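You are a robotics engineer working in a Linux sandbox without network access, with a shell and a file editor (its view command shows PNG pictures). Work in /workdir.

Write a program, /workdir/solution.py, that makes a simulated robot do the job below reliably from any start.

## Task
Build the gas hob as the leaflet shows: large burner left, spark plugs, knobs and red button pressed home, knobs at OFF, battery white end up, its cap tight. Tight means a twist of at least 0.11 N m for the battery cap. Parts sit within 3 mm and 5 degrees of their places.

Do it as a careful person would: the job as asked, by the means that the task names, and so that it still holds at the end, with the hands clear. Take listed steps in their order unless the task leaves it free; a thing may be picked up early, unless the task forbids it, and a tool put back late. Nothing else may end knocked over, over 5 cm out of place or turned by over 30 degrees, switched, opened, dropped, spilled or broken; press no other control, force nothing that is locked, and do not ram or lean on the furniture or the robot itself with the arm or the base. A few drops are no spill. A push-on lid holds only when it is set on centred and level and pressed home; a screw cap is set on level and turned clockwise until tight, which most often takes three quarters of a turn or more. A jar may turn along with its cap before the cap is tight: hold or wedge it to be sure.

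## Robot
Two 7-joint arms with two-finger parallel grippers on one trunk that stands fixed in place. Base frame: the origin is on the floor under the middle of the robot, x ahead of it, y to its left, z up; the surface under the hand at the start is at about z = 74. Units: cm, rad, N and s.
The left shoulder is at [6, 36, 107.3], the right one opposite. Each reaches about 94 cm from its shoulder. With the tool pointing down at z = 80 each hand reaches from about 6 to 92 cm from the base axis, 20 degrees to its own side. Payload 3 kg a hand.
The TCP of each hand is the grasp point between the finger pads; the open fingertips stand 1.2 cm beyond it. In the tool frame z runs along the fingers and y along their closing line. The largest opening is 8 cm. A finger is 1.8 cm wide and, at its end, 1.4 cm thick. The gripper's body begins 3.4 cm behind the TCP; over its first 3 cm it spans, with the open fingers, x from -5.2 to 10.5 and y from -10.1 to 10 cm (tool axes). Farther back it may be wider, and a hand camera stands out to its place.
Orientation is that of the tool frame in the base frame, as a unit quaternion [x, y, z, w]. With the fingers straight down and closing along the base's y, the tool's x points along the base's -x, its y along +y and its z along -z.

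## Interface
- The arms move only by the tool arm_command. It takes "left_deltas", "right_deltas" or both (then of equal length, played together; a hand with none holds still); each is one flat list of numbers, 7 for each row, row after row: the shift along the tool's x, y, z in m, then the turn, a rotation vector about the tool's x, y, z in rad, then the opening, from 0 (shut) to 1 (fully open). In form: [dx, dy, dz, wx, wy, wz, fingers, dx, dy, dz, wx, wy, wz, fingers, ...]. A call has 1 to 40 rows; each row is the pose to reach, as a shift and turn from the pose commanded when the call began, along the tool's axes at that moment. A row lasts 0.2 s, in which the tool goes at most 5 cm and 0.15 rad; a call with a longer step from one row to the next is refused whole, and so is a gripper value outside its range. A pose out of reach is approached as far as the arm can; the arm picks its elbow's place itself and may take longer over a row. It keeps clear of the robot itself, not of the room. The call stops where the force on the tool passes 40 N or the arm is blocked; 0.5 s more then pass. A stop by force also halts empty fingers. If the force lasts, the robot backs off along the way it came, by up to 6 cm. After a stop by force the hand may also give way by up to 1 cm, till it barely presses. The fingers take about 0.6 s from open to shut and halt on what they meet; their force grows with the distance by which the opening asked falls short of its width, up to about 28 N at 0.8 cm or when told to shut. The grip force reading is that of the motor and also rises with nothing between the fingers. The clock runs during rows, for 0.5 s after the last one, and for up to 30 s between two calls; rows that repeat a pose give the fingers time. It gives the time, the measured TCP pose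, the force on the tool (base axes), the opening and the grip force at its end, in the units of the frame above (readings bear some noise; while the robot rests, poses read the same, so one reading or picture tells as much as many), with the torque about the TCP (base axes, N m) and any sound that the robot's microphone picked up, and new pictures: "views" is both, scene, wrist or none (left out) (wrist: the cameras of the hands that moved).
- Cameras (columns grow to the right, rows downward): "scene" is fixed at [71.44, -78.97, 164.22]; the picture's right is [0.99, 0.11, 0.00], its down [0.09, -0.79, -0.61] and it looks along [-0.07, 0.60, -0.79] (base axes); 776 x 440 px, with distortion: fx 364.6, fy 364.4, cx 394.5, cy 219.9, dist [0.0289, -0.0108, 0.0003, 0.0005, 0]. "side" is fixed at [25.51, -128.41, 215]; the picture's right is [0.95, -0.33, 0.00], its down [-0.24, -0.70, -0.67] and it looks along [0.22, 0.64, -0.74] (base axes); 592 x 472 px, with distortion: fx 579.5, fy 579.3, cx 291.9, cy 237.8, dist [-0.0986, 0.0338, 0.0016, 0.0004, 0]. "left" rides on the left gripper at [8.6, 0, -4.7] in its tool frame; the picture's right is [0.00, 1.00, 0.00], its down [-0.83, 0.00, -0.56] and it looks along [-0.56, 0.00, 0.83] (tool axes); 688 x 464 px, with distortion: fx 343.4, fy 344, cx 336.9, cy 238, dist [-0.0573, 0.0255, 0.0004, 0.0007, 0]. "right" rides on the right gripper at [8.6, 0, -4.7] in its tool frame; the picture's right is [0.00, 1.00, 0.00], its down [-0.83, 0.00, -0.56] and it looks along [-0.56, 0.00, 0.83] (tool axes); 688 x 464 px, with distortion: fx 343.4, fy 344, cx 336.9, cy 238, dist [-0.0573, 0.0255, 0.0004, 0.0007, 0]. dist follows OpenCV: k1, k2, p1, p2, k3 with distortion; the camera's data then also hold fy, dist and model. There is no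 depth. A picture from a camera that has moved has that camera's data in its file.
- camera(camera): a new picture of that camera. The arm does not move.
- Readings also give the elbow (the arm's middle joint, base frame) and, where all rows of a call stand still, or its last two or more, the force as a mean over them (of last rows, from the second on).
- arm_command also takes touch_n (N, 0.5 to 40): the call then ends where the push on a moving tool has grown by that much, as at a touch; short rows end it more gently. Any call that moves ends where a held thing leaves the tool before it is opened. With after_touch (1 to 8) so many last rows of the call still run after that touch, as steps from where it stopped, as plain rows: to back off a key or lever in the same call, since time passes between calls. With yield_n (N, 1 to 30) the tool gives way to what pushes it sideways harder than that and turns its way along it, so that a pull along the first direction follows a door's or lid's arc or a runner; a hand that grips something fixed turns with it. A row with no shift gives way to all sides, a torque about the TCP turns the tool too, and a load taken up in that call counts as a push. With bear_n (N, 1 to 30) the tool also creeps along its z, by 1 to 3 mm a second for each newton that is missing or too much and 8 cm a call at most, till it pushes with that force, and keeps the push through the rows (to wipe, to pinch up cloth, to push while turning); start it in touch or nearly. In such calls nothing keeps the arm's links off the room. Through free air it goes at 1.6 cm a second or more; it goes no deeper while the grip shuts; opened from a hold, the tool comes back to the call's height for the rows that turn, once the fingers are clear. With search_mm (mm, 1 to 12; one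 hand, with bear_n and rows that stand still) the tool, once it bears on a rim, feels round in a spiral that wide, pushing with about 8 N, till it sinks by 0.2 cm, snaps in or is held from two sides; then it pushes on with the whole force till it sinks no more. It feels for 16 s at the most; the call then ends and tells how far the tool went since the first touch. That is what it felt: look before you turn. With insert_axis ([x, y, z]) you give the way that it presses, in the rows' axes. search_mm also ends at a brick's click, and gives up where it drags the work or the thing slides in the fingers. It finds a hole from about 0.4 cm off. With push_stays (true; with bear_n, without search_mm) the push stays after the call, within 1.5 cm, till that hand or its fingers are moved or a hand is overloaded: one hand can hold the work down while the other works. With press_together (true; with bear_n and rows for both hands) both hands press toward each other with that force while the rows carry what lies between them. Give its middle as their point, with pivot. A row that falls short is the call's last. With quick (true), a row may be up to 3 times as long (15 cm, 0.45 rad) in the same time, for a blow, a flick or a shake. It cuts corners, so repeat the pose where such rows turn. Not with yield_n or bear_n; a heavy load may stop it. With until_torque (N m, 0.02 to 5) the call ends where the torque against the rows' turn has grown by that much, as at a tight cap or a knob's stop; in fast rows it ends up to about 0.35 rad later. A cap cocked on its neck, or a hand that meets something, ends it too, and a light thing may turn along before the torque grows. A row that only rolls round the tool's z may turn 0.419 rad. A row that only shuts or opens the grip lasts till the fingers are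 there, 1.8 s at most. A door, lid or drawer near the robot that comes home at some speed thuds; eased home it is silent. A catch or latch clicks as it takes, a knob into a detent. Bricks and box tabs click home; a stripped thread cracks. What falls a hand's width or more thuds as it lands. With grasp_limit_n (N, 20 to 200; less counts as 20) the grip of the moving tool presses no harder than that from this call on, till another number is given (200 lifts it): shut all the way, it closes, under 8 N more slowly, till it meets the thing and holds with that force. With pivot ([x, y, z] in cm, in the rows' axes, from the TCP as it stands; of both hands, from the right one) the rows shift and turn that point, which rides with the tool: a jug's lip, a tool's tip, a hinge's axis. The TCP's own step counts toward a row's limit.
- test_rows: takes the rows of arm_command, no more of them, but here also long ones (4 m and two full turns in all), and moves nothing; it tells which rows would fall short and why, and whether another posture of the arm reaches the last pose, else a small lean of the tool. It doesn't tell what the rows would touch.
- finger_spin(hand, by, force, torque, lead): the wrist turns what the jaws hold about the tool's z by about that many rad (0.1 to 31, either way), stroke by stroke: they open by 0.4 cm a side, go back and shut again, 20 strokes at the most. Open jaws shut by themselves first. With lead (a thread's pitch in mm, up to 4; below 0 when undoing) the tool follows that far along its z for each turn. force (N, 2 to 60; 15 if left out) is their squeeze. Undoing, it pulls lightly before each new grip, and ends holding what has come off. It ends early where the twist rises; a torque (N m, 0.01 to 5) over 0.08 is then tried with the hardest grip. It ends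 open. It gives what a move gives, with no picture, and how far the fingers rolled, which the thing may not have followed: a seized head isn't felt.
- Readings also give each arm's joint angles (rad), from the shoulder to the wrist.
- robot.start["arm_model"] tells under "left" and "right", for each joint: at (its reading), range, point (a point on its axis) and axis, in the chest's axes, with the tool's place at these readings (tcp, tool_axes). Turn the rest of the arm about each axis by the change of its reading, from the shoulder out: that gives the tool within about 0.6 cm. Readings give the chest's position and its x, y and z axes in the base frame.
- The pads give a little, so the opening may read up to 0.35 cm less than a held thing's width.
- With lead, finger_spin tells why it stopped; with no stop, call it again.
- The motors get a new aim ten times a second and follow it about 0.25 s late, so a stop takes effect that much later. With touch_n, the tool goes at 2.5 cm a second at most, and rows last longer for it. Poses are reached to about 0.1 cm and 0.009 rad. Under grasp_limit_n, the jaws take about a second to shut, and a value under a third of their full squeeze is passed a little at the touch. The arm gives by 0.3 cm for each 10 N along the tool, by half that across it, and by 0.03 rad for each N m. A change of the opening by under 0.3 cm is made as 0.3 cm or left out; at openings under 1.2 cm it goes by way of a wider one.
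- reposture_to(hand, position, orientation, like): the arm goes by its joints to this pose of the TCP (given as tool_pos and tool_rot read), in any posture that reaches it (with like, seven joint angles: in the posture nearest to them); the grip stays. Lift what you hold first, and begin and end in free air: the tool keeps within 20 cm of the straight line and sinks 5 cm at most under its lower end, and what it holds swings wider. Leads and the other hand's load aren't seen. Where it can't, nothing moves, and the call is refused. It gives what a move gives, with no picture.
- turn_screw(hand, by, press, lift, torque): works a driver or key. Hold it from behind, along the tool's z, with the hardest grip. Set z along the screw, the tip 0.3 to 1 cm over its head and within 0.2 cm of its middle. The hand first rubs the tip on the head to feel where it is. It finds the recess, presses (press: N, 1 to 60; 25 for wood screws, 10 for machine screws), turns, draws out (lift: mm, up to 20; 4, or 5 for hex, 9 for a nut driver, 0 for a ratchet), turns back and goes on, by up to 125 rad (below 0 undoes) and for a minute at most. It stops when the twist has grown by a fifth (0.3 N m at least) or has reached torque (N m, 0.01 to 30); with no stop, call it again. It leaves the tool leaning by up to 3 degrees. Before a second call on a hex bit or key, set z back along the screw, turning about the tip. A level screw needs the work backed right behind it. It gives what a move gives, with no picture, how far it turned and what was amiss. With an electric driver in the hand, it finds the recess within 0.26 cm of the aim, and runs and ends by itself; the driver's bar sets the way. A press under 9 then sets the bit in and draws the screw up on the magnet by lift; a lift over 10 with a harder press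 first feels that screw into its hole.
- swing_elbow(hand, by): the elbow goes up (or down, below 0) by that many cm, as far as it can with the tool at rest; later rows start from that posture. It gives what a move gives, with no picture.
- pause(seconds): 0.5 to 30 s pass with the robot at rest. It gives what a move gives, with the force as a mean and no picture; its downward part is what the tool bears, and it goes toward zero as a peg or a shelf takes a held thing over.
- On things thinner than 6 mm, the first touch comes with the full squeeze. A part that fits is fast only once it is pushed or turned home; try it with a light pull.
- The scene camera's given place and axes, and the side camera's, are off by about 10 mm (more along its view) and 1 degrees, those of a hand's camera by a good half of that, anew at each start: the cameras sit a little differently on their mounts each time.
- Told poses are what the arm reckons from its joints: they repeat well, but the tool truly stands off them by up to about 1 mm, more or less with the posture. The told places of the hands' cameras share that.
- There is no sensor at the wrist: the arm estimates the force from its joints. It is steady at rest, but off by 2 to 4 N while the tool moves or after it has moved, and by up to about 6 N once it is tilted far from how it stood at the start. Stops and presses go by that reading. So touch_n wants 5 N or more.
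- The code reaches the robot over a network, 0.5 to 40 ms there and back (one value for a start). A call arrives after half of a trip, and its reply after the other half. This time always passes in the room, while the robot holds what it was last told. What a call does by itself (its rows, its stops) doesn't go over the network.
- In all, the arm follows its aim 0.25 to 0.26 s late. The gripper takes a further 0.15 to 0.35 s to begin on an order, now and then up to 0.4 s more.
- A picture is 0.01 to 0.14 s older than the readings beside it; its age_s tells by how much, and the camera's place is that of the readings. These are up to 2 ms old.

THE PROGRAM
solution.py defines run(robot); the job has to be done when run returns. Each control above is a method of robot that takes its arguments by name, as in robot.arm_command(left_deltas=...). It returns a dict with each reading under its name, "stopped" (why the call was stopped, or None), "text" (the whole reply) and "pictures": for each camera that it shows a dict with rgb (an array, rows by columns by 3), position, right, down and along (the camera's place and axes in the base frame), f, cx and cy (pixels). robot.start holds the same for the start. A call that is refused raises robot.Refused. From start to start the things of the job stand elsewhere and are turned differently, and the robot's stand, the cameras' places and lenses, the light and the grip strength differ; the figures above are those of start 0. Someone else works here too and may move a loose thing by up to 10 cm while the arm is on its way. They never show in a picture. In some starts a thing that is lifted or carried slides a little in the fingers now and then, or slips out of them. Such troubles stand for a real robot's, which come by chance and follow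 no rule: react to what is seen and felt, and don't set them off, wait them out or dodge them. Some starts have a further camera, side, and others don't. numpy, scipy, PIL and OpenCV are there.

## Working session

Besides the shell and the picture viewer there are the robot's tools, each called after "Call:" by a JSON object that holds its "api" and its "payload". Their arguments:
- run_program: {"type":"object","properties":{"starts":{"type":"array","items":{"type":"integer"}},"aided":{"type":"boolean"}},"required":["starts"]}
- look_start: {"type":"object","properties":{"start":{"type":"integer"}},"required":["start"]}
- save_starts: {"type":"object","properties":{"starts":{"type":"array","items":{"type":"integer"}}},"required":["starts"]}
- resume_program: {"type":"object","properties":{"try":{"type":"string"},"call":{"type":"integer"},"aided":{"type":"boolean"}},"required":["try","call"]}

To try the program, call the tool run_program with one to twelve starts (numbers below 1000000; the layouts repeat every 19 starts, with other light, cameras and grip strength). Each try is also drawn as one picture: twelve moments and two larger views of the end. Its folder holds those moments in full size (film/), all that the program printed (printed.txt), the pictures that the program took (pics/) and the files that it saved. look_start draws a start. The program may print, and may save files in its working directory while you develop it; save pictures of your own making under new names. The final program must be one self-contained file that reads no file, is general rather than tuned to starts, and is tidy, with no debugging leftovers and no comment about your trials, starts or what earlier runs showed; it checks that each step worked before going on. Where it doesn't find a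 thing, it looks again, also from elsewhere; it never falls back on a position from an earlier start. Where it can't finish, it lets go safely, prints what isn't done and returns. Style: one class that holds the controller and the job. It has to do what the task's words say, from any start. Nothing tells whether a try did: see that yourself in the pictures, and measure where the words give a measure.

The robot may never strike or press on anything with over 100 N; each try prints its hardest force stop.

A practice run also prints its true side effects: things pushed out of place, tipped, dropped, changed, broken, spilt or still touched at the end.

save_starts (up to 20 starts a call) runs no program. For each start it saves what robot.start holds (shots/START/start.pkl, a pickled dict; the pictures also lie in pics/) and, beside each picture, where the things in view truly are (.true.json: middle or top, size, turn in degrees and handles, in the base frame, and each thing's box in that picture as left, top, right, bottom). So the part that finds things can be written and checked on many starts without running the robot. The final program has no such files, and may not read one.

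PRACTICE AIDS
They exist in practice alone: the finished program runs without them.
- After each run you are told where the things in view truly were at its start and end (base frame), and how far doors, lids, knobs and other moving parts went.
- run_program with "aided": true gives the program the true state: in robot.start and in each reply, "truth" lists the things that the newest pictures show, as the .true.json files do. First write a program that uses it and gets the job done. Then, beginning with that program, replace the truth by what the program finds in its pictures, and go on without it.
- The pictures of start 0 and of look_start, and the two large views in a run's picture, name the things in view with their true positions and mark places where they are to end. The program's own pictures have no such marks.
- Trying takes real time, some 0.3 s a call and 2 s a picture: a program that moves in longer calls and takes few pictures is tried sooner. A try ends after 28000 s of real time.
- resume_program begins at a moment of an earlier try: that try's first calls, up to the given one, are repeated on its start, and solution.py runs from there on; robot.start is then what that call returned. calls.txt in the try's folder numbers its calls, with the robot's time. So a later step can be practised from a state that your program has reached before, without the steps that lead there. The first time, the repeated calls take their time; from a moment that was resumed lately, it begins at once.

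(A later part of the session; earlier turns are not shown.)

```bash
cd /workdir && cat src/a_geom.py src/b_models.py
```

```text
import functools
import itertools
from types import SimpleNamespace as Record

import cv2
import numpy as np
from scipy.ndimage import grey_closing, maximum_filter1d
from scipy.optimize import least_squares
from scipy.spatial.transform import Rotation

# Lengths are in cm, angles in rad, poses are 4 x 4 matrices.
DEG = np.pi / 180
TABLE = 74.0


class Setback(Exception):
    """A step did not go as meant; it may be tried again."""


# ---------------------------------------------------------------- poses

def shift(x=0.0, y=0.0, z=0.0):
    pose = np.eye(4)
    pose[:3, 3] = x, y, z
    return pose


def turn(x=0.0, y=0.0, z=0.0):
    pose = np.eye(4)
    pose[:3, :3] = cv2.Rodrigues(np.array([x, y, z], float))[0]
    return pose


def twist(six):
    return shift(*six[:3]) @ turn(*six[3:6])


def flat(x, y, z, yaw=0.0):
    return shift(x, y, z) @ turn(z=yaw)


def spun(pose, yaw):
    """The pose turned about the vertical through its origin."""
    return shift(*pose[:3, 3]) @ turn(z=yaw) @ shift(*-pose[:3, 3]) @ pose


def inverse(pose):
    back = np.eye(4)
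    back[:3, :3] = pose[:3, :3].T
    back[:3, 3] = -pose[:3, :3].T @ pose[:3, 3]
    return back


def moved(pose, points):
    return np.asarray(points, float) @ pose[:3, :3].T + pose[:3, 3]


def rotvec(pose):
    return Rotation.from_matrix(pose[:3, :3]).as_rotvec()


def heading(pose):
    return float(np.arctan2(pose[1, 0] - pose[0, 1], pose[0, 0] + pose[1, 1]))


def lean(pose):
    return float(np.arccos(np.clip(pose[2, 2], -1, 1)))


def wrap(angle, period=2 * np.pi):
    return (angle + period / 2) % period - period / 2


def apart(a, b):
    return float(np.linalg.norm(a[:2, 3] - b[:2, 3]))


def angle_between(a, b):
    return float(np.linalg.norm(rotvec(inverse(a) @ b)))


def altered(record, **changes):
    return Record(**{**vars(record), **changes})


def unit(vectors):
    return vectors / np.maximum(np.linalg.norm(vectors, axis=-1, keepdims=True), 1e-9)


# ---------------------------------------------------------------- solid models

def circle(x, y, z, r):
    """Points and tangents of a level circle."""
    count = 20 if r < 0.62 else 40 if r < 1.67 else 64 if r < 4 else 100
    a = (np.arange(count) + 0.5) * 2 * np.pi / count
    return np.c_[x + r * np.cos(a), y + r * np.sin(a), np.full(count, z), -np.sin(a), np.cos(a), 0 * a]


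def line(a, b, count):
    """Points and tangents of a straight edge."""
    a, b = np.array(a, float), np.array(b, float)
    along = (np.arange(count)[:, None] + 0.5) / count
    return np.c_[a + along * (b - a), np.tile(unit(b - a), (count, 1))]


def lathe(profile, rims=None, at=(0.0, 0.0)):
    """A solid of revolution; the (r, z) profile runs up the outside, and rims lists its sharp corners."""
    profile = np.array(profile, float)
    rims = range(len(profile)) if rims is None else rims
    marks = [circle(*at, profile[i, 1], profile[i, 0]) for i in rims if profile[i, 0] > 0]
    return Record(lathes=[(np.array(at, float), profile)], boxes=[], marks=np.vstack(marks + [np.zeros((0, 6))]))


def box(low, high, pose=np.eye(4), spacing=0.4, bare=False):
    corner = np.array([low, high], float)
    marks = [np.zeros((0, 6))]
    for axis in range(0 if bare else 3):
        count = int(np.ceil((corner[1, axis] - corner[0, axis]) / spacing + 0.37))
        for i, j in np.ndindex(2, 2):
            ends = np.zeros((2, 3))
            ends[:, axis] = corner[:, axis]
            ends[:, (axis + 1) % 3] = corner[i, (axis + 1) % 3]
            ends[:, (axis + 2) % 3] = corner[j, (axis + 2) % 3]
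            marks.append(line(*moved(pose, ends), count))
    return Record(lathes=[], boxes=[(inverse(pose), corner)], marks=np.vstack(marks))


def drawn(*marks):
    """Edges without a solid: prints and holes."""
    return Record(lathes=[], boxes=[], marks=np.vstack(marks))


def union(*shapes):
    return Record(lathes=[a for s in shapes for a in s.lathes], boxes=[a for s in shapes for a in s.boxes],
                  marks=np.vstack([s.marks for s in shapes]))


def placed(shape, pose):
    """The shape as it stands at an upright pose."""
    return Record(lathes=[(moved(pose, [*at, 0])[:2], profile + [0, pose[2, 3]]) for at, profile in shape.lathes],
                  boxes=[(into @ inverse(pose), corner) for into, corner in shape.boxes],
                  marks=np.c_[moved(pose, shape.marks[:, :3]), shape.marks[:, 3:] @ pose[:3, :3].T])


def hidden(shape, points, eye, skip=0.1):
    """Which of the points the shape hides from the eye; all in the shape's frame."""
    way = unit(eye - points)
    blocked = np.zeros(len(points), bool)
    with np.errstate(all="ignore"):
        for at, profile in shape.lathes:
            middle = np.r_[at, (profile[:, 1].max() + profile[:, 1].min()) / 2]
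            bound = np.hypot(profile[:, 0].max(), np.ptp(profile[:, 1]) / 2)
            near = np.nonzero(np.linalg.norm(np.cross(middle - points, way), axis=1) < bound)[0]
            p, d = points[near] - np.r_[at, 0], way[near]
            (r0, z0), (r1, z1) = profile.T, np.roll(profile, -1, axis=0).T
            level = np.abs(z1 - z0) < 1e-6
            t = (z0[level] - p[:, 2:]) / d[:, 2:]
            r = np.hypot(p[:, :1] + t * d[:, :1], p[:, 1:2] + t * d[:, 1:2])
            hit = ((t > skip) & ((r - r0[level]) * (r - r1[level]) < 0)).any(axis=1)
            r0, z0, r1, z1 = r0[~level], z0[~level], r1[~level], z1[~level]
            slope = (r1 - r0) / (z1 - z0)
            r, grow = r0 + slope * (p[:, 2:] - z0), slope * d[:, 2:]
            a = (d[:, :2] ** 2).sum(1, keepdims=True) - grow ** 2
            b = (p[:, :2] * d[:, :2]).sum(1, keepdims=True) - r * grow
            root = np.sqrt(b * b - a * ((p[:, :2] ** 2).sum(1, keepdims=True) - r * r))
            for t in ((-b + root) / a, (-b - root) / a):
                z = p[:, 2:] + t * d[:, 2:]
                hit |= ((t > skip) & ((z - z0) * (z - z1) < 0)).any(axis=1)
            blocked[near] |= hit
        for into, corner in shape.boxes:
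            p, d = moved(into, points), way @ into[:3, :3].T
            t0, t1 = (corner[0] - p) / d, (corner[1] - p) / d
            enter, leave = np.minimum(t0, t1).max(axis=1), np.maximum(t0, t1).min(axis=1)
            blocked |= leave > np.maximum(enter, 0) + skip / 4
    return blocked


def outline(shape, eye):
    """Points and tangents of the shape's edges and contours, and which of them the eye sees."""
    marks, seen = [shape.marks], [np.ones(len(shape.marks), bool)]
    for at, profile in shape.lathes:
        dx, dy = eye[:2] - at
        for (r0, z0), (r1, z1) in zip(profile[:-1], profile[1:]):
            if z1 - z0 < 0.33:
                continue
            cosine = (r0 + (r1 - r0) / (z1 - z0) * (eye[2] - z0)) / max(np.hypot(dx, dy), 1e-6)
            count = int(np.ceil((z1 - z0) / 0.16 + 0.37))
            for side in (-1, 1):
                a = np.arctan2(dy, dx) + side * np.arccos(np.clip(cosine, -1, 1))
                out = np.array([np.cos(a), np.sin(a)])
                marks.append(line([*(at + (r0 + 0.002) * out), z0], [*(at + (r1 + 0.002) * out), z1], count))
                seen.append(np.full(count, abs(cosine) < 0.9))
    marks = np.vstack(marks)
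    seen = np.concatenate(seen) & ~hidden(shape, marks[:, :3], eye)
    seen &= np.abs((marks[:, 3:] * unit(eye - marks[:, :3])).sum(axis=1)) < 0.95
    return marks, seen


# ---------------------------------------------------------------- the robot's hand

HANDS = {"left": 1, "right": -1}
DOWN = np.diag([-1.0, 1.0, -1.0, 1.0])
MOUNT = shift(8.6, 0, -4.7) @ turn(y=-0.5982) @ turn(z=np.pi / 2)
FULL_OPENING = 8.0
FINGERTIP = 1.2


def aim(yaw=0.0, tilt=0.0, roll=0.0):
    """Tool orientation; a positive tilt points the fingers away from the camera's side."""
    return turn(z=yaw) @ turn(y=-tilt) @ turn(x=roll) @ DOWN


def finger_blocks(opening):
    gap = opening / 2
    blocks = [((-0.9, gap, -0.7), (0.9, gap + 1.45, FINGERTIP)),
              ((-1.0, gap + 0.7, -1.7), (1.0, gap + 2.1, -0.7)),
              ((-1.1, gap + 1.2, -3.4), (1.1, gap + 2.75, -1.7))]
    return blocks + [((a[0], -b[1], a[2]), (b[0], -a[1], b[2])) for a, b in blocks]


def finger_screen(opening):
    return union(*[box(np.subtract(a, 0.05), np.add(b, 0.05), bare=True) for a, b in finger_blocks(opening)])


BODY_BLOCKS = [((-2.2, -10.2, -5.0), (2.2, 10.2, -3.4)), ((-3.2, -10.4, -11.0), (3.2, 10.4, -5.0)),
               ((-5.4, -2.2, -8.5), (-2.8, 2.2, -4.2)), ((7.0, -1.8, -8.5), (11.0, 1.8, -4.2)),
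               ((3.0, -0.8, -10.0), (8.0, 0.8, -6.5)), ((-6.0, -6.0, -26.0), (6.0, 6.0, -10.0))]

# ---------------------------------------------------------------- the hob and its parts

# The hob's frame lies on its top plate between the burners, with x to the back and y to the left.
PLATE = 6.2
BURNER, SOCKET, SPINDLE, PEG = 8.8, 3.7, -10.39, 5.82


def hob_model():
    pieces = [lathe([(0.79, 0), (1.01, 0), (1.01, 0.36), (0.9, 0.54), (0.79, 0.54)], (0, 1, 2, 4), (SPINDLE, 0))]
    for y in (BURNER, -BURNER):
        pieces += [lathe([(0, 0), (0.385, 0), (0.385, 0.38), (0.14, 0.69), (0, 0.69)], (1, 3), (a * PEG, y + b * PEG))
                   for a in (-1, 1) for b in (-1, 1)]
        pieces += [lathe([(0, 0), (1.2, 0), (1.2, 1.59), (0.88, 1.81), (0, 1.81)], None, (0, y)),
                   lathe([(0, 0), (0.65, 0), (0.65, 0.64), (0.56, 0.81), (0.5, 0.81), (0.36, 0.66), (0.36, 0.1),
                          (0, 0.1)], (1, 4), (SOCKET, y)),
                   lathe([(0, 0), (1.29, 0), (1.29, 0.52), (1.1, 0.7), (0.3, 0.7), (0.3, 2.08), (0.2, 2.18), (0, 2.18)],
                         (1, 2, 4, 5), (SPINDLE, y)),
                   drawn(circle(SPINDLE, y + 3.15, 0, 0.37), circle(SPINDLE, y - 3.15, 0, 0.21))]
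    return union(*pieces)


HOB = hob_model()
HOB_BODY = box((-12.6, -18.05, -PLATE), (9.5, 18.05, 0), bare=True)
WHOLE_HOB = union(HOB, HOB_BODY)
HOB_EDGES = union(*[box((-12.6 + inset, -18.05 + inset, -PLATE), (9.5 - inset, 18.05 - inset, -drop), spacing=0.2)
                    for inset, drop in ((0, 0.8), (0.25, 0.25), (0.8, 0))])
BLOCK_HOLES = [shift(0, y, 0.44) for y in (-3.58, 3.58)]


def ring_model(inner, outer, height):
    return lathe([(inner, 0), (outer, 0), (outer, height), (inner, height)])


def base_model(outer, neck):
    return lathe([(1.25, 0), (1.79, 0), (1.79, 0.7), (outer, 1.0), (outer, 1.9), (neck, 1.9), (neck, 2.24),
                  (neck - 0.1, 2.4), (1.25, 2.4)], (0, 1, 3, 4, 5, 7, 8))


def cap_model(spigot, rim):
    return lathe([(0, 0), (spigot - 0.1, 0), (spigot, 0.1), (spigot, 0.5), (rim, 0.5), (rim, 0.9), (0.7 * rim, 1.07),
                  (0, 1.15)], (1, 4, 5))


def bowl_model():
    dish = lathe([(1.27, 0), (5, 0), (5.6, 1.4), (5.39, 1.4), (4.85, 0.2), (1.27, 0.2)], (1, 2, 3, 4, 5))
    return union(dish, drawn(circle(SOCKET, 0, 0.2, 0.885)))


def support_model():
    return union(*[box(low, high, turn(z=k * np.pi / 2), 0.6) for k in range(4) for low, high in (
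        ((6.3, -7, 0), (7, 7, 0.78)), ((6.3, -0.3, 0.78), (7, 0.3, 4.4)), ((2, -0.3, 4.4), (7, 0.3, 5.33)))])


def knob_model():
    mark = [(0.31, 0.17, 2.39), (1.75, 0.17, 2.39), (1.75, -0.17, 2.39), (0.31, -0.17, 2.39)]
    return union(ring_model(0, 1.735, 0.8), box((-1.6, -0.645, 0.8), (1.6, 0.645, 2.34), spacing=0.25),
                 drawn(*[line(mark[k - 1], mark[k], 10 if k % 2 else 3) for k in range(4)]))


def block_model():
    return union(box((-1.78, -5.16, 0), (1.78, 5.16, 1.55)), drawn(circle(0, 0, 1.55, 0.77)))


def kind(shape, count, radius, height, tint, period=0.0, tumble=180):
    """period is the turn after which the thing looks the same (0 if round), tumble the most that it lies tilted."""
    return Record(shape=shape, count=count, radius=radius, height=height, tint=tint, period=period, tumble=tumble * DEG,
                  slender=height > 2 * radius)


KINDS = {
    "spark plug": kind(lathe([(0, 0), (0.37, 0), (0.37, 2.7), (0.19, 2.87), (0.05, 2.87), (0.05, 3.25), (0.21, 3.25),
                              (0.21, 3.3), (0, 3.3)], (1, 3, 7)), 2, 0.37, 3.3, "pale", tumble=125),
    "drip bowl": kind(bowl_model(), 2, 5.6, 1.4, "pale", 2 * np.pi, tumble=36),
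    "large burner base": kind(base_model(2.68, 2.11), 1, 2.68, 2.4, "pale"),
    "small burner base": kind(base_model(2.09, 1.51), 1, 2.09, 2.4, "pale"),
    "large flame ring": kind(ring_model(2.19, 2.73, 1.08), 1, 2.73, 1.08, "warm", tumble=90),
    "small flame ring": kind(ring_model(1.59, 2.15, 1.08), 1, 2.15, 1.08, "warm", tumble=90),
    "large burner cap": kind(cap_model(2.11, 2.89), 1, 2.89, 1.15, "dark"),
    "small burner cap": kind(cap_model(1.49, 2.29), 1, 2.29, 1.15, "dark"),
    "pan support": kind(support_model(), 2, 9.9, 5.33, "dark", np.pi / 2, tumble=36),
    "bezel": kind(ring_model(1.35, 2.03, 0.82), 2, 2.03, 0.82, "pale", tumble=90),
    "knob": kind(knob_model(), 2, 1.73, 2.38, "dark", 2 * np.pi),
    "battery": kind(lathe([(0, 0), (0.72, 0), (0.72, 3.64), (0.72, 4.81), (0.235, 4.81), (0.235, 5), (0, 5)],
                          (1, 2, 3, 5)), 1, 0.72, 5.0, "green"),
    "battery cap": kind(lathe([(1.05, 0), (1.48, 0), (1.48, 1.6), (1.1, 1.8), (0.6, 1.8), (0.6, 2.3), (0.5, 2.38),
                               (0, 2.38), (0, 1.2), (1.05, 1.2)], (0, 1, 2, 4, 6)), 1, 1.48, 2.38, "dark"),
    "red button": kind(lathe([(0.59, 0), (1.04, 0), (1.04, 0.95), (0.8, 1.2), (0, 1.2), (0, 0.8), (0.59, 0.8)],
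                             (0, 1, 2)), 1, 1.04, 1.2, "red"),
    "block": kind(block_model(), 1, 5.46, 1.55, "warm", np.pi, tumble=0),
}
```

```bash
cd /workdir && cat src/c_vision.py
```

```text
# ---------------------------------------------------------------- pictures

WIDE = (8, 5, 3, 2, 1.5, 1.2)


def make_view(picture):
    """A picture with its lens and the camera's told pose."""
    told = np.eye(4)
    told[:3, :3] = Rotation.from_matrix(np.array([picture[k] for k in ("right", "down", "along")]).T).as_matrix()
    told[:3, 3] = picture["position"]
    rgb = cv2.GaussianBlur(np.asarray(picture["rgb"], np.float32), (0, 0), 0.7)
    lens = np.array([[picture["f"], 0, picture["cx"]], [0, picture.get("fy", picture["f"]), picture["cy"]], [0, 0, 1]])
    grain = float(np.median(np.linalg.norm(np.diff(cv2.blur(rgb, (1, 3))[::4], axis=1), axis=2)))
    return Record(rgb=rgb, lens=lens, dist=np.array(picture.get("dist", np.zeros(5)), float), told=told, pose=told,
                  grain=grain, screens=[])


def project(view, points, camera=None):
    q = moved(inverse(view.pose if camera is None else camera), points)
    depth = np.maximum(q[..., 2], 0.01)
    x, y = np.clip(q[..., 0] / depth, -3, 3), np.clip(q[..., 1] / depth, -3, 3)
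    k1, k2, p1, p2, k3 = view.dist
    r2 = np.minimum(x * x + y * y, 2.5)
    radial = 1 + r2 * (k1 + r2 * (k2 + r2 * k3))
    u = x * radial + 2 * p1 * x * y + p2 * (r2 + 2 * x * x)
    v = y * radial + p1 * (r2 + 2 * y * y) + 2 * p2 * x * y
    return np.stack([u * view.lens[0, 0] + view.lens[0, 2], v * view.lens[1, 1] + view.lens[1, 2]], axis=-1)


def rays(view, pixels):
    plain = cv2.undistortPoints(np.array(pixels, float).reshape(-1, 1, 2), view.lens, view.dist).reshape(-1, 2)
    return np.c_[plain, np.ones(len(plain))] @ view.pose[:3, :3].T


def at_height(view, pixels, z):
    way = rays(view, pixels)
    return view.pose[:3, 3] + way * (z - view.pose[2, 3]) / np.minimum(way[:, 2:], -1e-3)


def inside(view, pixels, margin=3):
    rows, columns = view.rgb.shape[:2]
    return ((pixels >= margin) & (pixels < [columns - margin, rows - margin])).all(axis=-1)


def sample(image, pixels):
    pixels = np.asarray(pixels, np.float32)
    grid = pixels if pixels.ndim == 3 else pixels[:, None]
    values = cv2.remap(image, grid, None, cv2.INTER_CUBIC, borderMode=cv2.BORDER_REPLICATE)
    return values if pixels.ndim == 3 else values[:, 0]


def unscreened(view, points, others=(), camera=None):
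    """Which points are in the picture and behind neither the fingers nor the other (shape, pose) pairs."""
    camera = view.pose if camera is None else camera
    free = inside(view, project(view, points, camera))
    for shape, pose in [*view.screens, *others]:
        back = inverse(pose)
        free[free] = ~hidden(shape, moved(back, points[free]), moved(back, camera[:3, 3]), 0.15)
    return free


def expected(view, shape, pose, others=(), camera=None):
    """The model edges that the picture should show: their mask, model points, pixels and pixel normals."""
    camera = view.pose if camera is None else camera
    marks, seen = outline(shape, moved(inverse(pose), camera[:3, 3]))
    seen[seen] = unscreened(view, moved(pose, marks[seen, :3]), others, camera)
    marks = marks[seen]
    pixels = project(view, moved(pose, marks[:, :3]), camera)
    along = unit(project(view, moved(pose, marks[:, :3] + 0.01 * marks[:, 3:]), camera) - pixels)
    return seen, marks[:, :3], pixels, along[:, ::-1] * [1, -1]


def nearest_edges(view, pixels, normals, reach):
    """Offset to the likeliest picture edge along each normal, and its contrast from 0 to 1."""
    if not len(pixels):
        return np.zeros(0), np.zeros(0)
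    steps = np.arange(-np.ceil(reach) - 1.5, np.ceil(reach) + 1.6, 0.5)
    grid = pixels[:, None] + steps[:, None] * normals[:, None]
    sideways = (normals[:, ::-1] * [1, -1])[:, None]
    colours = sum(sample(view.rgb, grid + k * sideways) for k in (-1, 0, 1)) / 3
    slope = np.linalg.norm(colours[:, 2:] - colours[:, :-2], axis=2)
    slope = (slope - 1.6 * view.grain) / (colours.mean(axis=(1, 2))[:, None] + 50)
    before, here, after = slope[:, :-2], slope[:, 1:-1], slope[:, 2:]
    offset = steps[2:-2] + 0.25 * (before - after) / np.minimum(before - 2 * here + after, -1e-9)
    contrast = np.where((here >= before) & (here > after), np.clip(here / 0.03, 0, 1), 0)
    worth = contrast * (np.abs(here) + 0.05) ** 0.5 * np.exp(-(np.clip(offset, -99, 99) / reach) ** 2)
    best = np.arange(len(pixels)), worth.argmax(axis=1)
    return np.clip(offset[best], -reach - 1, reach + 1), contrast[best]


def solve(scene, start, spread, reaches=(3, 2, 1.5, 1.2)):
    """Fit parameters to picture edges.

    scene(x) lists (view, camera pose, shape, pose, others); spread is each parameter's prior doubt.
    """
    start, spread = np.array(start, float), np.array(spread, float)
    x = start.copy()
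    for reach in reaches:
        found = []
        for view, camera, shape, pose, others in scene(x):
            _, points, pixels, normals = expected(view, shape, pose, others, camera)
            offset, contrast = nearest_edges(view, pixels, normals, reach)
            found.append((points, pixels + offset[:, None] * normals, normals, contrast))

        def misses(at):
            return np.concatenate([((project(view, moved(pose, points), camera) - goal) * normals).sum(axis=1)
                                   for (view, camera, _, pose, _), (points, goal, normals, _) in zip(scene(at), found)])

        contrast = np.concatenate([f[3] for f in found])
        miss = misses(x)
        slopes = np.array([(misses(x + 1e-4 * e) - miss) / 1e-4 for e in np.eye(len(x))]).T
        step = np.zeros(len(x))
        for _ in range(5):
            weight = contrast / (1 + ((miss + slopes @ step) / (0.35 * reach)) ** 2) ** 2
            step = -np.linalg.solve(slopes.T @ (weight[:, None] * slopes) + np.diag(spread ** -2.0),
                                    slopes.T @ (weight * miss) + (x - start) / spread ** 2)
        x += step
    return x


def agreement(view, shape, pose, others=(), tolerance=1.0):
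    """The share of the expected edges that the picture shows, and how many are expected."""
    _, _, pixels, normals = expected(view, shape, pose, others)
    offset, contrast = nearest_edges(view, pixels, normals, 1.2 * tolerance)
    return float((contrast * np.exp(-(offset / tolerance) ** 4)).sum() / max(len(pixels), 1)), len(pixels)


def clear_pixels(view):
    """Mask of the pixels that the fingers leave free."""
    mask = np.ones(view.rgb.shape[:2], np.float32)
    for shape, pose in view.screens:
        for into, corner in shape.boxes:
            points = moved(pose @ inverse(into), [corner[i, (0, 1, 2)] for i in np.ndindex(2, 2, 2)])
            cv2.fillConvexPoly(mask, cv2.convexHull(project(view, points).astype(np.int32)), 0)
    return cv2.erode(mask, np.ones((9, 9)), borderValue=0)


def from_above(view, centre, half, cell):
    """The picture laid on the level plane through centre (rows along x), and where that is known."""
    steps = np.arange(-int(half / cell), int(half / cell) + 1) * cell
    points = np.stack(np.broadcast_arrays(centre[0] + steps[:, None], centre[1] + steps, centre[2]), axis=-1)
    pixels = project(view, points)
    return sample(view.rgb, pixels), sample(view.clear, pixels) > 0.9


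def edge_maps(image, known, blur):
    """Edge evidence for eight directions of the normal."""
    light = cv2.blur(image.mean(axis=2), (7, 7)) + 50
    dx, dy = (cv2.Sobel(image, cv2.CV_32F, a, b, scale=1 / 8) for a, b in ((0, 1), (1, 0)))
    xx, yy, xy = ((a * b).sum(axis=2) for a, b in ((dx, dx), (dy, dy), (dx, dy)))
    angles = np.arange(8) * np.pi / 8
    slopes = [np.sqrt(np.maximum(xx * c * c + yy * s * s + 2 * xy * c * s, 0)) / light
              for c, s in zip(np.cos(angles).tolist(), np.sin(angles).tolist())]
    maps = []
    for k in range(8):
        lead = np.maximum(slopes[k] - slopes[(k + 4) % 8] - 0.004, 0)
        evidence = lead / (0.6 * cv2.dilate(lead, np.ones((5, 5))) + 0.4 * lead + 0.012)
        evidence = cv2.GaussianBlur(evidence, (0, 0), blur) - 0.5 * cv2.blur(evidence, (15, 15))
        maps.append(np.where(known, evidence, 0.05).astype(np.float32))
    return np.array(maps)


def scan(view, centre, radius, trials, blur=0.7, keep=1):
    """Slide each trial, a (shape, pose near centre), over the level plane; the best (score, pose) of each."""
    eye = view.pose[:3, 3]
    cell = max(1.1 * np.linalg.norm(eye - centre) / view.lens[0, 0], 0.09)
    prints = []
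    for shape, pose in trials:
        marks, seen = outline(shape, moved(inverse(pose), eye))
        marks = marks[seen][::max(1, seen.sum() // 160)]
        ends = [moved(pose, marks[:, :3] + k * marks[:, 3:]) - eye for k in (0, 0.01)]
        a, b = ((eye + e * (centre[2] - eye[2]) / np.minimum(e[:, 2:], -0.01) - centre)[:, :2] / cell for e in ends)
        sides = np.rint(np.arctan2(*(b - a).T[::-1]) * 8 / np.pi + 4).astype(int) % 8
        prints.append((np.rint(np.clip(a, -22 / cell, 22 / cell)).astype(int), sides))
    slide = int(radius / cell) + 1
    size = max(np.abs(spots).max() for spots, _ in prints)
    maps = edge_maps(*from_above(view, centre, (size + slide + 0.5) * cell, cell), blur)
    windows = np.lib.stride_tricks.sliding_window_view(maps, (2 * slide + 1,) * 2, axis=(1, 2))
    found = []
    for (spots, sides), (_, pose) in zip(prints, trials):
        score = sum(windows[k, i, j] for k, (i, j) in zip(sides, spots + size)) / len(sides)
        middle = (eye[2] - pose[2, 3]) / (eye[2] - centre[2])
        for _ in range(keep):
            i, j = np.unravel_index(score.argmax(), score.shape)
            found.append((float(score[i, j]), shift((i - slide) * cell * middle, (j - slide) * cell * middle) @ pose))
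            score[max(i - 8, 0):i + 9, max(j - 8, 0):j + 9] = -1
    return found


def best_of(found):
    return max(found, key=lambda entry: entry[0])


def first(results):
    return next(filter(None, results), None)


def fit_pose(views, shape, pose, spread, others=(), reaches=(3, 2, 1.5, 1.2)):
    """Refine a pose; spread is its doubt along and about its own axes, 0 where it is known."""
    free = np.nonzero(spread)[0]

    def posed(x):
        six = np.zeros(6)
        six[free] = x
        return pose @ twist(six)

    def scene(x):
        at = posed(x)
        return [(view, view.pose, shape, at, others) for view in views]

    return posed(solve(scene, np.zeros(len(free)), np.array(spread)[free], reaches))


def find_hob(view, guess, radius, yaws, heights, shape=HOB):
    """How well the hob fits, and its pose as this picture alone shows it."""
    found = []
    for height in heights:
        level = shift(z=height) @ guess
        found += scan(view, level[:3, 3], radius, [(shape, level @ turn(z=yaw)) for yaw in yaws], blur=1.2)
    found.sort(key=lambda entry: -entry[0])
    poses = [fit_pose([view], shape, pose, (1, 1, 1, 0.02, 0.02, 0.05), reaches=(6, 4, 3, 2, 1.5, 1.2))
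             for _, pose in found[:3]]
    return best_of([(agreement(view, shape, pose)[0], pose) for pose in poses])


def shades(rgb):
    """Green over red, green over blue and brightness, all as logarithms."""
    red, green, blue = np.moveaxis(np.log(np.maximum(rgb, 0) + 12), -1, 0)
    return np.stack([green - red, green - blue, green], axis=-1)


def silhouette(view, shape, pose):
    """Mask of the pixels that the shape covers."""
    mask = np.zeros(view.rgb.shape[:2], np.uint8)
    corners = [moved(inverse(into), [c[i, (0, 1, 2)] for i in np.ndindex(2, 2, 2)]) for into, c in shape.boxes]
    points = moved(pose, np.vstack([shape.marks[:, :3], *corners]))
    pixels = project(view, points)
    low = np.clip(pixels.min(axis=0) - 8, 0, mask.shape[::-1]).astype(int)
    high = np.clip(pixels.max(axis=0) + 8, 0, mask.shape[::-1]).astype(int)
    size = high - low
    if size.min() > 1:
        count = np.maximum(size // (1 + size.max() // 130), 1)
        grid = np.meshgrid(*[low[k] + (np.arange(count[k]) + 0.5) * size[k] / count[k] - 0.5 for k in (0, 1)])
        far = view.pose[:3, 3] + 150 * rays(view, np.stack(grid, axis=-1))
        back = inverse(pose)
        hit = hidden(shape, moved(back, far), moved(back, view.pose[:3, 3])).reshape(count[::-1])
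        mask[low[1]:high[1], low[0]:high[0]] = cv2.resize(hit.astype(np.float32), tuple(size.tolist())) > 0.5
    return mask


def calibration(views, hob):
    """The camera's offset on its mount and the hob's pose that fit all the views of one hand."""
    points, x = HOB.marks[::25, :3], np.zeros(10)
    for radius, yaws, heights, least in ((5, (-3, -1.5, 0, 1.5, 3), (-2, -1, 0, 1, 2), 0.5),
                                         (1.5, (-1, 0, 1), (-0.4, 0, 0.4), 0.6)):
        fits = [(view, *find_hob(view, hob @ flat(*x[6:]), radius, np.multiply(yaws, DEG), heights)) for view in views]
        good = [(view, inverse(view.pose) @ pose) for view, score, pose in fits if score > least]

        def misses(x):
            gaps = [moved(twist(x[:6]) @ seen, points) - moved(inverse(view.told) @ hob @ flat(*x[6:]), points)
                    for view, seen in good]
            return np.r_[np.ravel(gaps), x * [0.1, 0.1, 0.1, 5, 5, 5, 0, 0, 3, 0]]

        x = least_squares(misses, x, loss="soft_l1", f_scale=0.1).x
        for view in views:
            view.pose = view.told @ twist(x[:6])
            view.clear = clear_pixels(view)
    if len(good) < 4:
        raise Setback("the hand camera could not be calibrated on the hob")

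    def scene(x):
        return [(view, shift(*x[10 + 3 * k:13 + 3 * k]) @ view.told @ twist(x[:6]), HOB, hob @ flat(*x[6:10]), ())
                for k, view in enumerate(views)]

    x = solve(scene, np.r_[x[:8], 0, x[9], np.zeros(3 * len(views))],
              np.r_[1, 1, 1, 0.1, 0.1, 0.1, 1, 1, 0.02, 0.1, np.full(3 * len(views), 0.02)], (4, 3, 2, 1.5, 1.2))
    return twist(x[:6]), hob @ flat(*x[6:10])
```

```bash
cd /workdir && cat src/d_survey.py
```

```text
# ---------------------------------------------------------------- finding things on the table

TINTS = {"table": 0, "pale": 1, "dark": 2, "warm": 3, "red": 4, "green": 5}
CELL = 0.25
ORIGIN, CELLS = np.array([10.0, -100.0]), (440, 800)


def table_shade(view, points, hob, default):
    """The table's colour in this picture, from the greener half of the given points on it."""
    points = points[unscreened(view, points, [(HOB_BODY, hob)])] if len(points) else points
    if len(points) < 40:
        return default
    values = shades(sample(view.rgb, project(view, points)))
    return np.median(values[values[:, 0] >= np.percentile(values[:, 0], 40)], axis=0)


def tints_of(view, table):
    redness, blueness, light = np.moveaxis(shades(view.rgb) - table, -1, 0) * np.reshape([-1, -1, 1], (3, 1, 1))
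    green = grown(cv2.erode((redness < -0.13).astype(np.uint8), np.ones((2, 2))), 2) > 0
    rules = [("green", green), ("table", (redness < 0.07) & (light > -1.25)), ("red", redness > 0.65),
             ("warm", (redness > 0.2) & (blueness < -0.17)), ("dark", light < -0.52)]
    return np.select([rule for _, rule in rules], [TINTS[name] for name, _ in rules], TINTS["pale"]).astype(np.uint8)


def grown(mask, cells):
    size = 2 * int(round(cells)) + 1
    return cv2.dilate(mask, cv2.getStructuringElement(cv2.MORPH_ELLIPSE, (size, size)))


def cell_points(z):
    x, y = (ORIGIN[k] + (np.arange(CELLS[k]) + 0.5) * CELL for k in (0, 1))
    return np.stack(np.broadcast_arrays(x[:, None], y, z), axis=-1)


def cell_of(points):
    index = np.clip((np.asarray(points)[..., :2] - ORIGIN) / CELL, 0, np.subtract(CELLS, 1)).astype(int)
    return index[..., 0], index[..., 1]


def bare_cells(view, z):
    """The cells of the table's plane in which this picture shows bare table."""
    points = cell_points(z)
    bare = cv2.erode(((view.tints == TINTS["table"]) * view.clear).astype(np.float32), np.ones((3, 3)))
    ahead = moved(inverse(view.pose), points)
    return (sample(bare, project(view, points)) > 0.9) & (np.hypot(*ahead.T[:2]).T < 1.3 * ahead[..., 2])


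def in_sight(view, shape, pose, others):
    """The share of a thing's outline that nothing hides."""
    marks, seen = outline(shape, moved(inverse(pose), view.pose[:3, 3]))
    return unscreened(view, moved(pose, marks[seen, :3]), others).mean()


def likeness(view, name, pose, others):
    """How well a thing of that name at that pose explains the picture, from 0 to 1."""
    sort = KINDS[name]
    tints = view.tints[(silhouette(view, sort.shape, pose) > 0) & (view.clear > 0)]
    if len(tints) < 12:
        return 0.0
    solid = np.clip(((tints != TINTS["table"]).mean() - 0.4) / 0.35, 0, 1)
    coloured = min((tints == TINTS[sort.tint]).mean() / (0.3 if name == "battery" else 0.55), 1)
    return agreement(view, sort.shape, pose, others)[0] * solid * (0.55 + 0.45 * coloured)


def white_way_round(view, name, pose):
    """Turn a knob's or the battery's pose about if its white mark shows at the other end."""
    def whiteness(pose):
        if name == "knob":
            spots = [(x, y, 2.4) for x in (0.6, 0.9, 1.2) for y in (-0.1, 0, 0.1)]
        else:
            facing = 0.72 * unit(moved(inverse(pose), view.pose[:3, 3])[:2])
            spots = [(*facing, z) for z in (3.9, 4.2, 4.5)]
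        return sample(view.rgb, project(view, moved(pose, spots)))[:, 0].mean()

    if name == "knob" and lean(pose) < 40 * DEG:
        return max(pose, pose @ turn(z=np.pi), key=whiteness)
    if name == "battery" and lean(pose) > 40 * DEG:
        return max(pose, pose @ shift(z=4.81) @ turn(y=np.pi), key=whiteness)
    return pose


def shows_turn(name, pose):
    """Whether a turn about the vertical changes how the thing looks."""
    return bool(KINDS[name].period) or abs(pose[2, 2]) < 0.99


def slide_fit(view, name, pose, others):
    """Refine the place and heading of a thing that rests on something level."""
    def posed(x):
        return shift(x[0], x[1]) @ spun(pose, x[2])

    x = solve(lambda x: [(view, view.pose, KINDS[name].shape, posed(x), others)], np.zeros(3),
              (0.4, 0.4, 0.15 if shows_turn(name, pose) else 1e-4), (5, 3, 2, 1.5, 1.2))
    return white_way_round(view, name, posed(x))


def search(view, name, centre, radius, others):
    """The likeliest (likeness, pose) of a thing that stands upright about centre."""
    sort = KINDS[name]
    yaws = np.arange(0, sort.period or 0.1, {"pan support": 3, "block": 4, "drip bowl": 5}.get(name, 10) * DEG)
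    trials = [(sort.shape, flat(*centre, yaw)) for yaw in yaws]
    found = scan(view, np.add(centre, [0, 0, 0.5]), radius, trials, 1.0, 2 if len(yaws) == 1 else 1)
    poses = [slide_fit(view, name, pose, others) for _, pose in sorted(found, key=lambda entry: -entry[0])[:2]]
    return best_of([(likeness(view, name, pose, others), pose) for pose in poses])


def things_in(view, mask, others, names):
    """Explain the patches of the mask by upright things on the table.

    Gives a list of (likeness, name, pose) and the patches, each with the names that its size and colour allow.
    """
    mask, found, patches = mask.astype(np.uint8), [], []
    for _ in range(30):
        solid = cv2.morphologyEx(mask, cv2.MORPH_OPEN, np.ones((3, 3)))
        count, labels, stats, _ = cv2.connectedComponentsWithStats(solid)
        if count < 2 or stats[1:, 4].max() < 60:
            break
        patch = labels == 1 + stats[1:, 4].argmax()
        pixels = np.argwhere(patch)[:, ::-1]
        points = at_height(view, pixels, TABLE + 0.7)
        centre, extent = cv2.minEnclosingCircle(points[:, :2].astype(np.float32))
        scale = view.lens[0, 0] / np.linalg.norm(points.mean(axis=0) - view.pose[:3, 3])
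        allowed = [name for name in names if (view.tints[patch] == TINTS[KINDS[name].tint]).mean() > 0.04
                   and len(pixels) > 0.5 * (KINDS[name].radius * scale) ** 2 and 0.7 * KINDS[name].radius < extent < 22]
        guesses = [(0.0, None, None)]
        for name in allowed:
            sort = KINDS[name]
            radius = max(extent - sort.radius, 0) + 0.6 * sort.height + 0.5
            score, pose = search(view, name, np.r_[centre, TABLE], radius, others)
            cover = silhouette(view, sort.shape, pose) > 0
            if (cover & patch).sum() > 0.5 * cover.sum():
                score *= min(in_sight(view, sort.shape, pose, others) + 0.1, 1) * min(0.75 + scale / 40, 1)
                guesses.append((score + 0.15 * (cover & patch).sum() / len(pixels), name, pose))
        score, name, pose = best_of(guesses)
        patches.append(Record(centre=np.r_[centre, TABLE + 0.7], extent=extent, names=allowed))
        if score > 0.6:
            found.append((score, name, pose))
            mask &= 1 - grown(silhouette(view, KINDS[name].shape, pose), 0.3 * scale)
        else:
            mask[patch] = 0
    return found, patches


def distinct(sightings):
    """The best of the sightings that neither overlap nor outnumber their kind."""
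    kept = []
    for score, name, pose in sorted(sightings, key=lambda entry: -entry[0]):
        clash = any(apart(pose, other) < 0.7 * (KINDS[name].radius + KINDS[its].radius) for _, its, other in kept)
        if not clash and sum(its == name for _, its, _ in kept) < KINDS[name].count:
            kept.append((score, name, pose))
    return kept


def middle_of(name, pose):
    return moved(pose, [0, 0, KINDS[name].height / 2])


def attitudes(name):
    """Poses about a thing's middle that cover the ways in which it may have fallen."""
    sort = KINDS[name]
    pace = np.clip(0.5 / max(sort.radius, sort.height / 2), 6 * DEG, 18 * DEG)
    spins = np.arange(0, min(sort.period, np.pi), pace) if sort.period and name != "drip bowl" else [0]
    return [turn(z=way) @ turn(y=tilt) @ turn(z=spin - way) @ shift(z=-sort.height / 2)
            for tilt in np.linspace(0, sort.tumble, int(np.ceil(sort.tumble / pace)) + 1)
            for way in np.linspace(0, 2 * np.pi, int(2 * np.pi * np.sin(tilt) / pace) + 1, endpoint=False)
            for spin in spins]


def traced(view, things, width):
    """Mask of the pixels near the expected edges of the things, which are (shape, pose) pairs."""
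    mask = np.zeros(view.clear.shape, np.uint8)
    for shape, pose in things:
        _, _, pixels, normals = expected(view, shape, pose, [thing for thing in things if thing[1] is not pose])
        along = 4 * normals[:, ::-1] * [1, -1]
        strokes = np.rint(np.stack([pixels - along, pixels + along], axis=1)).astype(np.int32)
        cv2.polylines(mask, list(strokes), False, 1)
    return grown(mask, width)


def note_edges(view, hob, others):
    """Note the picture's strong edges and those that the known things account for."""
    light = np.log(view.rgb + 50) * 3000
    slopes = (cv2.Sobel(light, cv2.CV_32F, a, b, scale=1 / 8).astype(np.int16) for a, b in ((1, 0), (0, 1)))
    view.edges = cv2.Canny(*slopes, 90, 150, L2gradient=True) > 0
    view.known = (traced(view, others, 1) | traced(view, [(HOB_EDGES, hob)], 2)) > 0


def support_of(view, name, pose, others):
    """The picture's evidence for a thing: its edges that show, less those that lack and those that cross it."""
    shape = KINDS[name].shape
    _, _, pixels, normals = expected(view, shape, pose, others)
    offset, contrast = nearest_edges(view, pixels, normals, 1.2)
    shown = contrast * np.exp(-offset ** 4) - 0.4
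    weights = 1 / np.maximum(np.exp(-((pixels[:, None] - pixels) ** 2).sum(axis=2) / 4).sum(axis=1) / 1.3, 1)
    shown[view.known[tuple(np.rint(pixels[:, ::-1]).astype(int).T)] & (shown > 0)] = 0
    inner = cv2.erode(silhouette(view, shape, pose), np.ones((5, 5))) * view.clear > 0
    stray = np.argwhere(inner & view.edges & (traced(view, [(shape, pose)], 2) == 0))[:, ::-1]
    if len(stray):
        depth = moved(inverse(view.pose), middle_of(name, pose))[2]
        stray = stray[unscreened(view, view.pose[:3, 3] + depth * rays(view, stray), others)]
    return shown @ weights, len(stray), weights.sum()


def fallen_guesses(view, name, centre, radius, levels):
    """Distinct poses in which one picture may show a fallen thing, whose middle is near one of the levels."""
    sort, found, guesses = KINDS[name], [], []
    scale = view.lens[0, 0] / np.linalg.norm(centre - view.pose[:3, 3])
    tinted = grown((view.tints == TINTS[sort.tint]).astype(np.uint8), (1.5 if name == "battery" else 0.4) * scale)
    unexplained = altered(view, clear=view.clear * tinted * ~view.known)
    for z in levels:
        trials = [(sort.shape, shift(*centre[:2], z) @ attitude) for attitude in attitudes(name)]
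        found += scan(unexplained, np.r_[centre[:2], z], radius, trials, 1.0, keep=1 + (radius > 4))
    for _, pose in sorted(found, key=lambda entry: -entry[0]):
        near = [other for other in guesses if np.hypot(*(middle_of(name, pose) - middle_of(name, other))[:2]) < 1.5]
        novel = len(near) < 16 and not any(alike(name, pose, other, 0.12 * sort.tumble) for other in near)
        if novel and len(guesses) < 48:
            guesses.append(pose)
    return guesses


def alike(name, pose, other, angle):
    return (angle_between(pose, other) if KINDS[name].period else lean(inverse(pose) @ other)) < angle


def fit_in_space(views, name, pose, others):
    """Refine a pose that the first picture suggests with the help of the second one."""
    sort = KINDS[name]
    spread = np.array([0.5, 0.5, 0.5, 0.3, 0.3, 0.3 * bool(sort.period)])
    pose = fit_pose(views[:1], sort.shape, pose, spread / 10, (), (4, 2.5))
    way = unit(middle_of(name, pose) - views[0].pose[:3, 3])
    pose = max((shift(*depth * way) @ pose for depth in np.arange(-5, 5.1, 0.25)),
               key=lambda pose: agreement(views[1], sort.shape, pose, (), 2)[0])
    pose = fit_pose(views, sort.shape, pose, spread, others, (5, 3, 2))
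    if name == "drip bowl":
        pose = max((pose @ turn(z=yaw) for yaw in np.arange(0, 360, 4) * DEG),
                   key=lambda pose: sum(agreement(view, sort.shape, pose, others, 2)[0] for view in views))
    return fit_pose(views, sort.shape, pose, spread, others, (2, 1.5, 1.2))


def shaken(views, name, pose, others):
    """The best of a fitted pose and of fits that start from places around it."""
    sort, random = KINDS[name], np.random.default_rng(0)
    spread = np.array([0.5, 0.5, 0.5, 0.3, 0.3, 0.3 * bool(sort.period)])

    def rated(pose):
        fits = [agreement(view, sort.shape, pose, others) for view in views]
        return sum((score - 0.4) * count for score, count in fits) - 999 * (lean(pose) > sort.tumble + 0.3), pose

    best = rated(pose)
    for k in range(24):
        change = twist(random.normal(0, spread / 2)) @ turn(y=np.pi * (k % 8 == 7 and sort.slender))
        start = best[1] @ shift(z=sort.height / 2) @ change @ shift(z=-sort.height / 2)
        best = best_of([best, rated(fit_pose(views, sort.shape, start, spread, others, (5, 3, 2, 1.2)))])
    pose = best[1] if sort.period else best[1] @ turn(z=np.arctan2(best[1][2, 1], best[1][2, 0]))
    return white_way_round(views[0], name, pose)
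```

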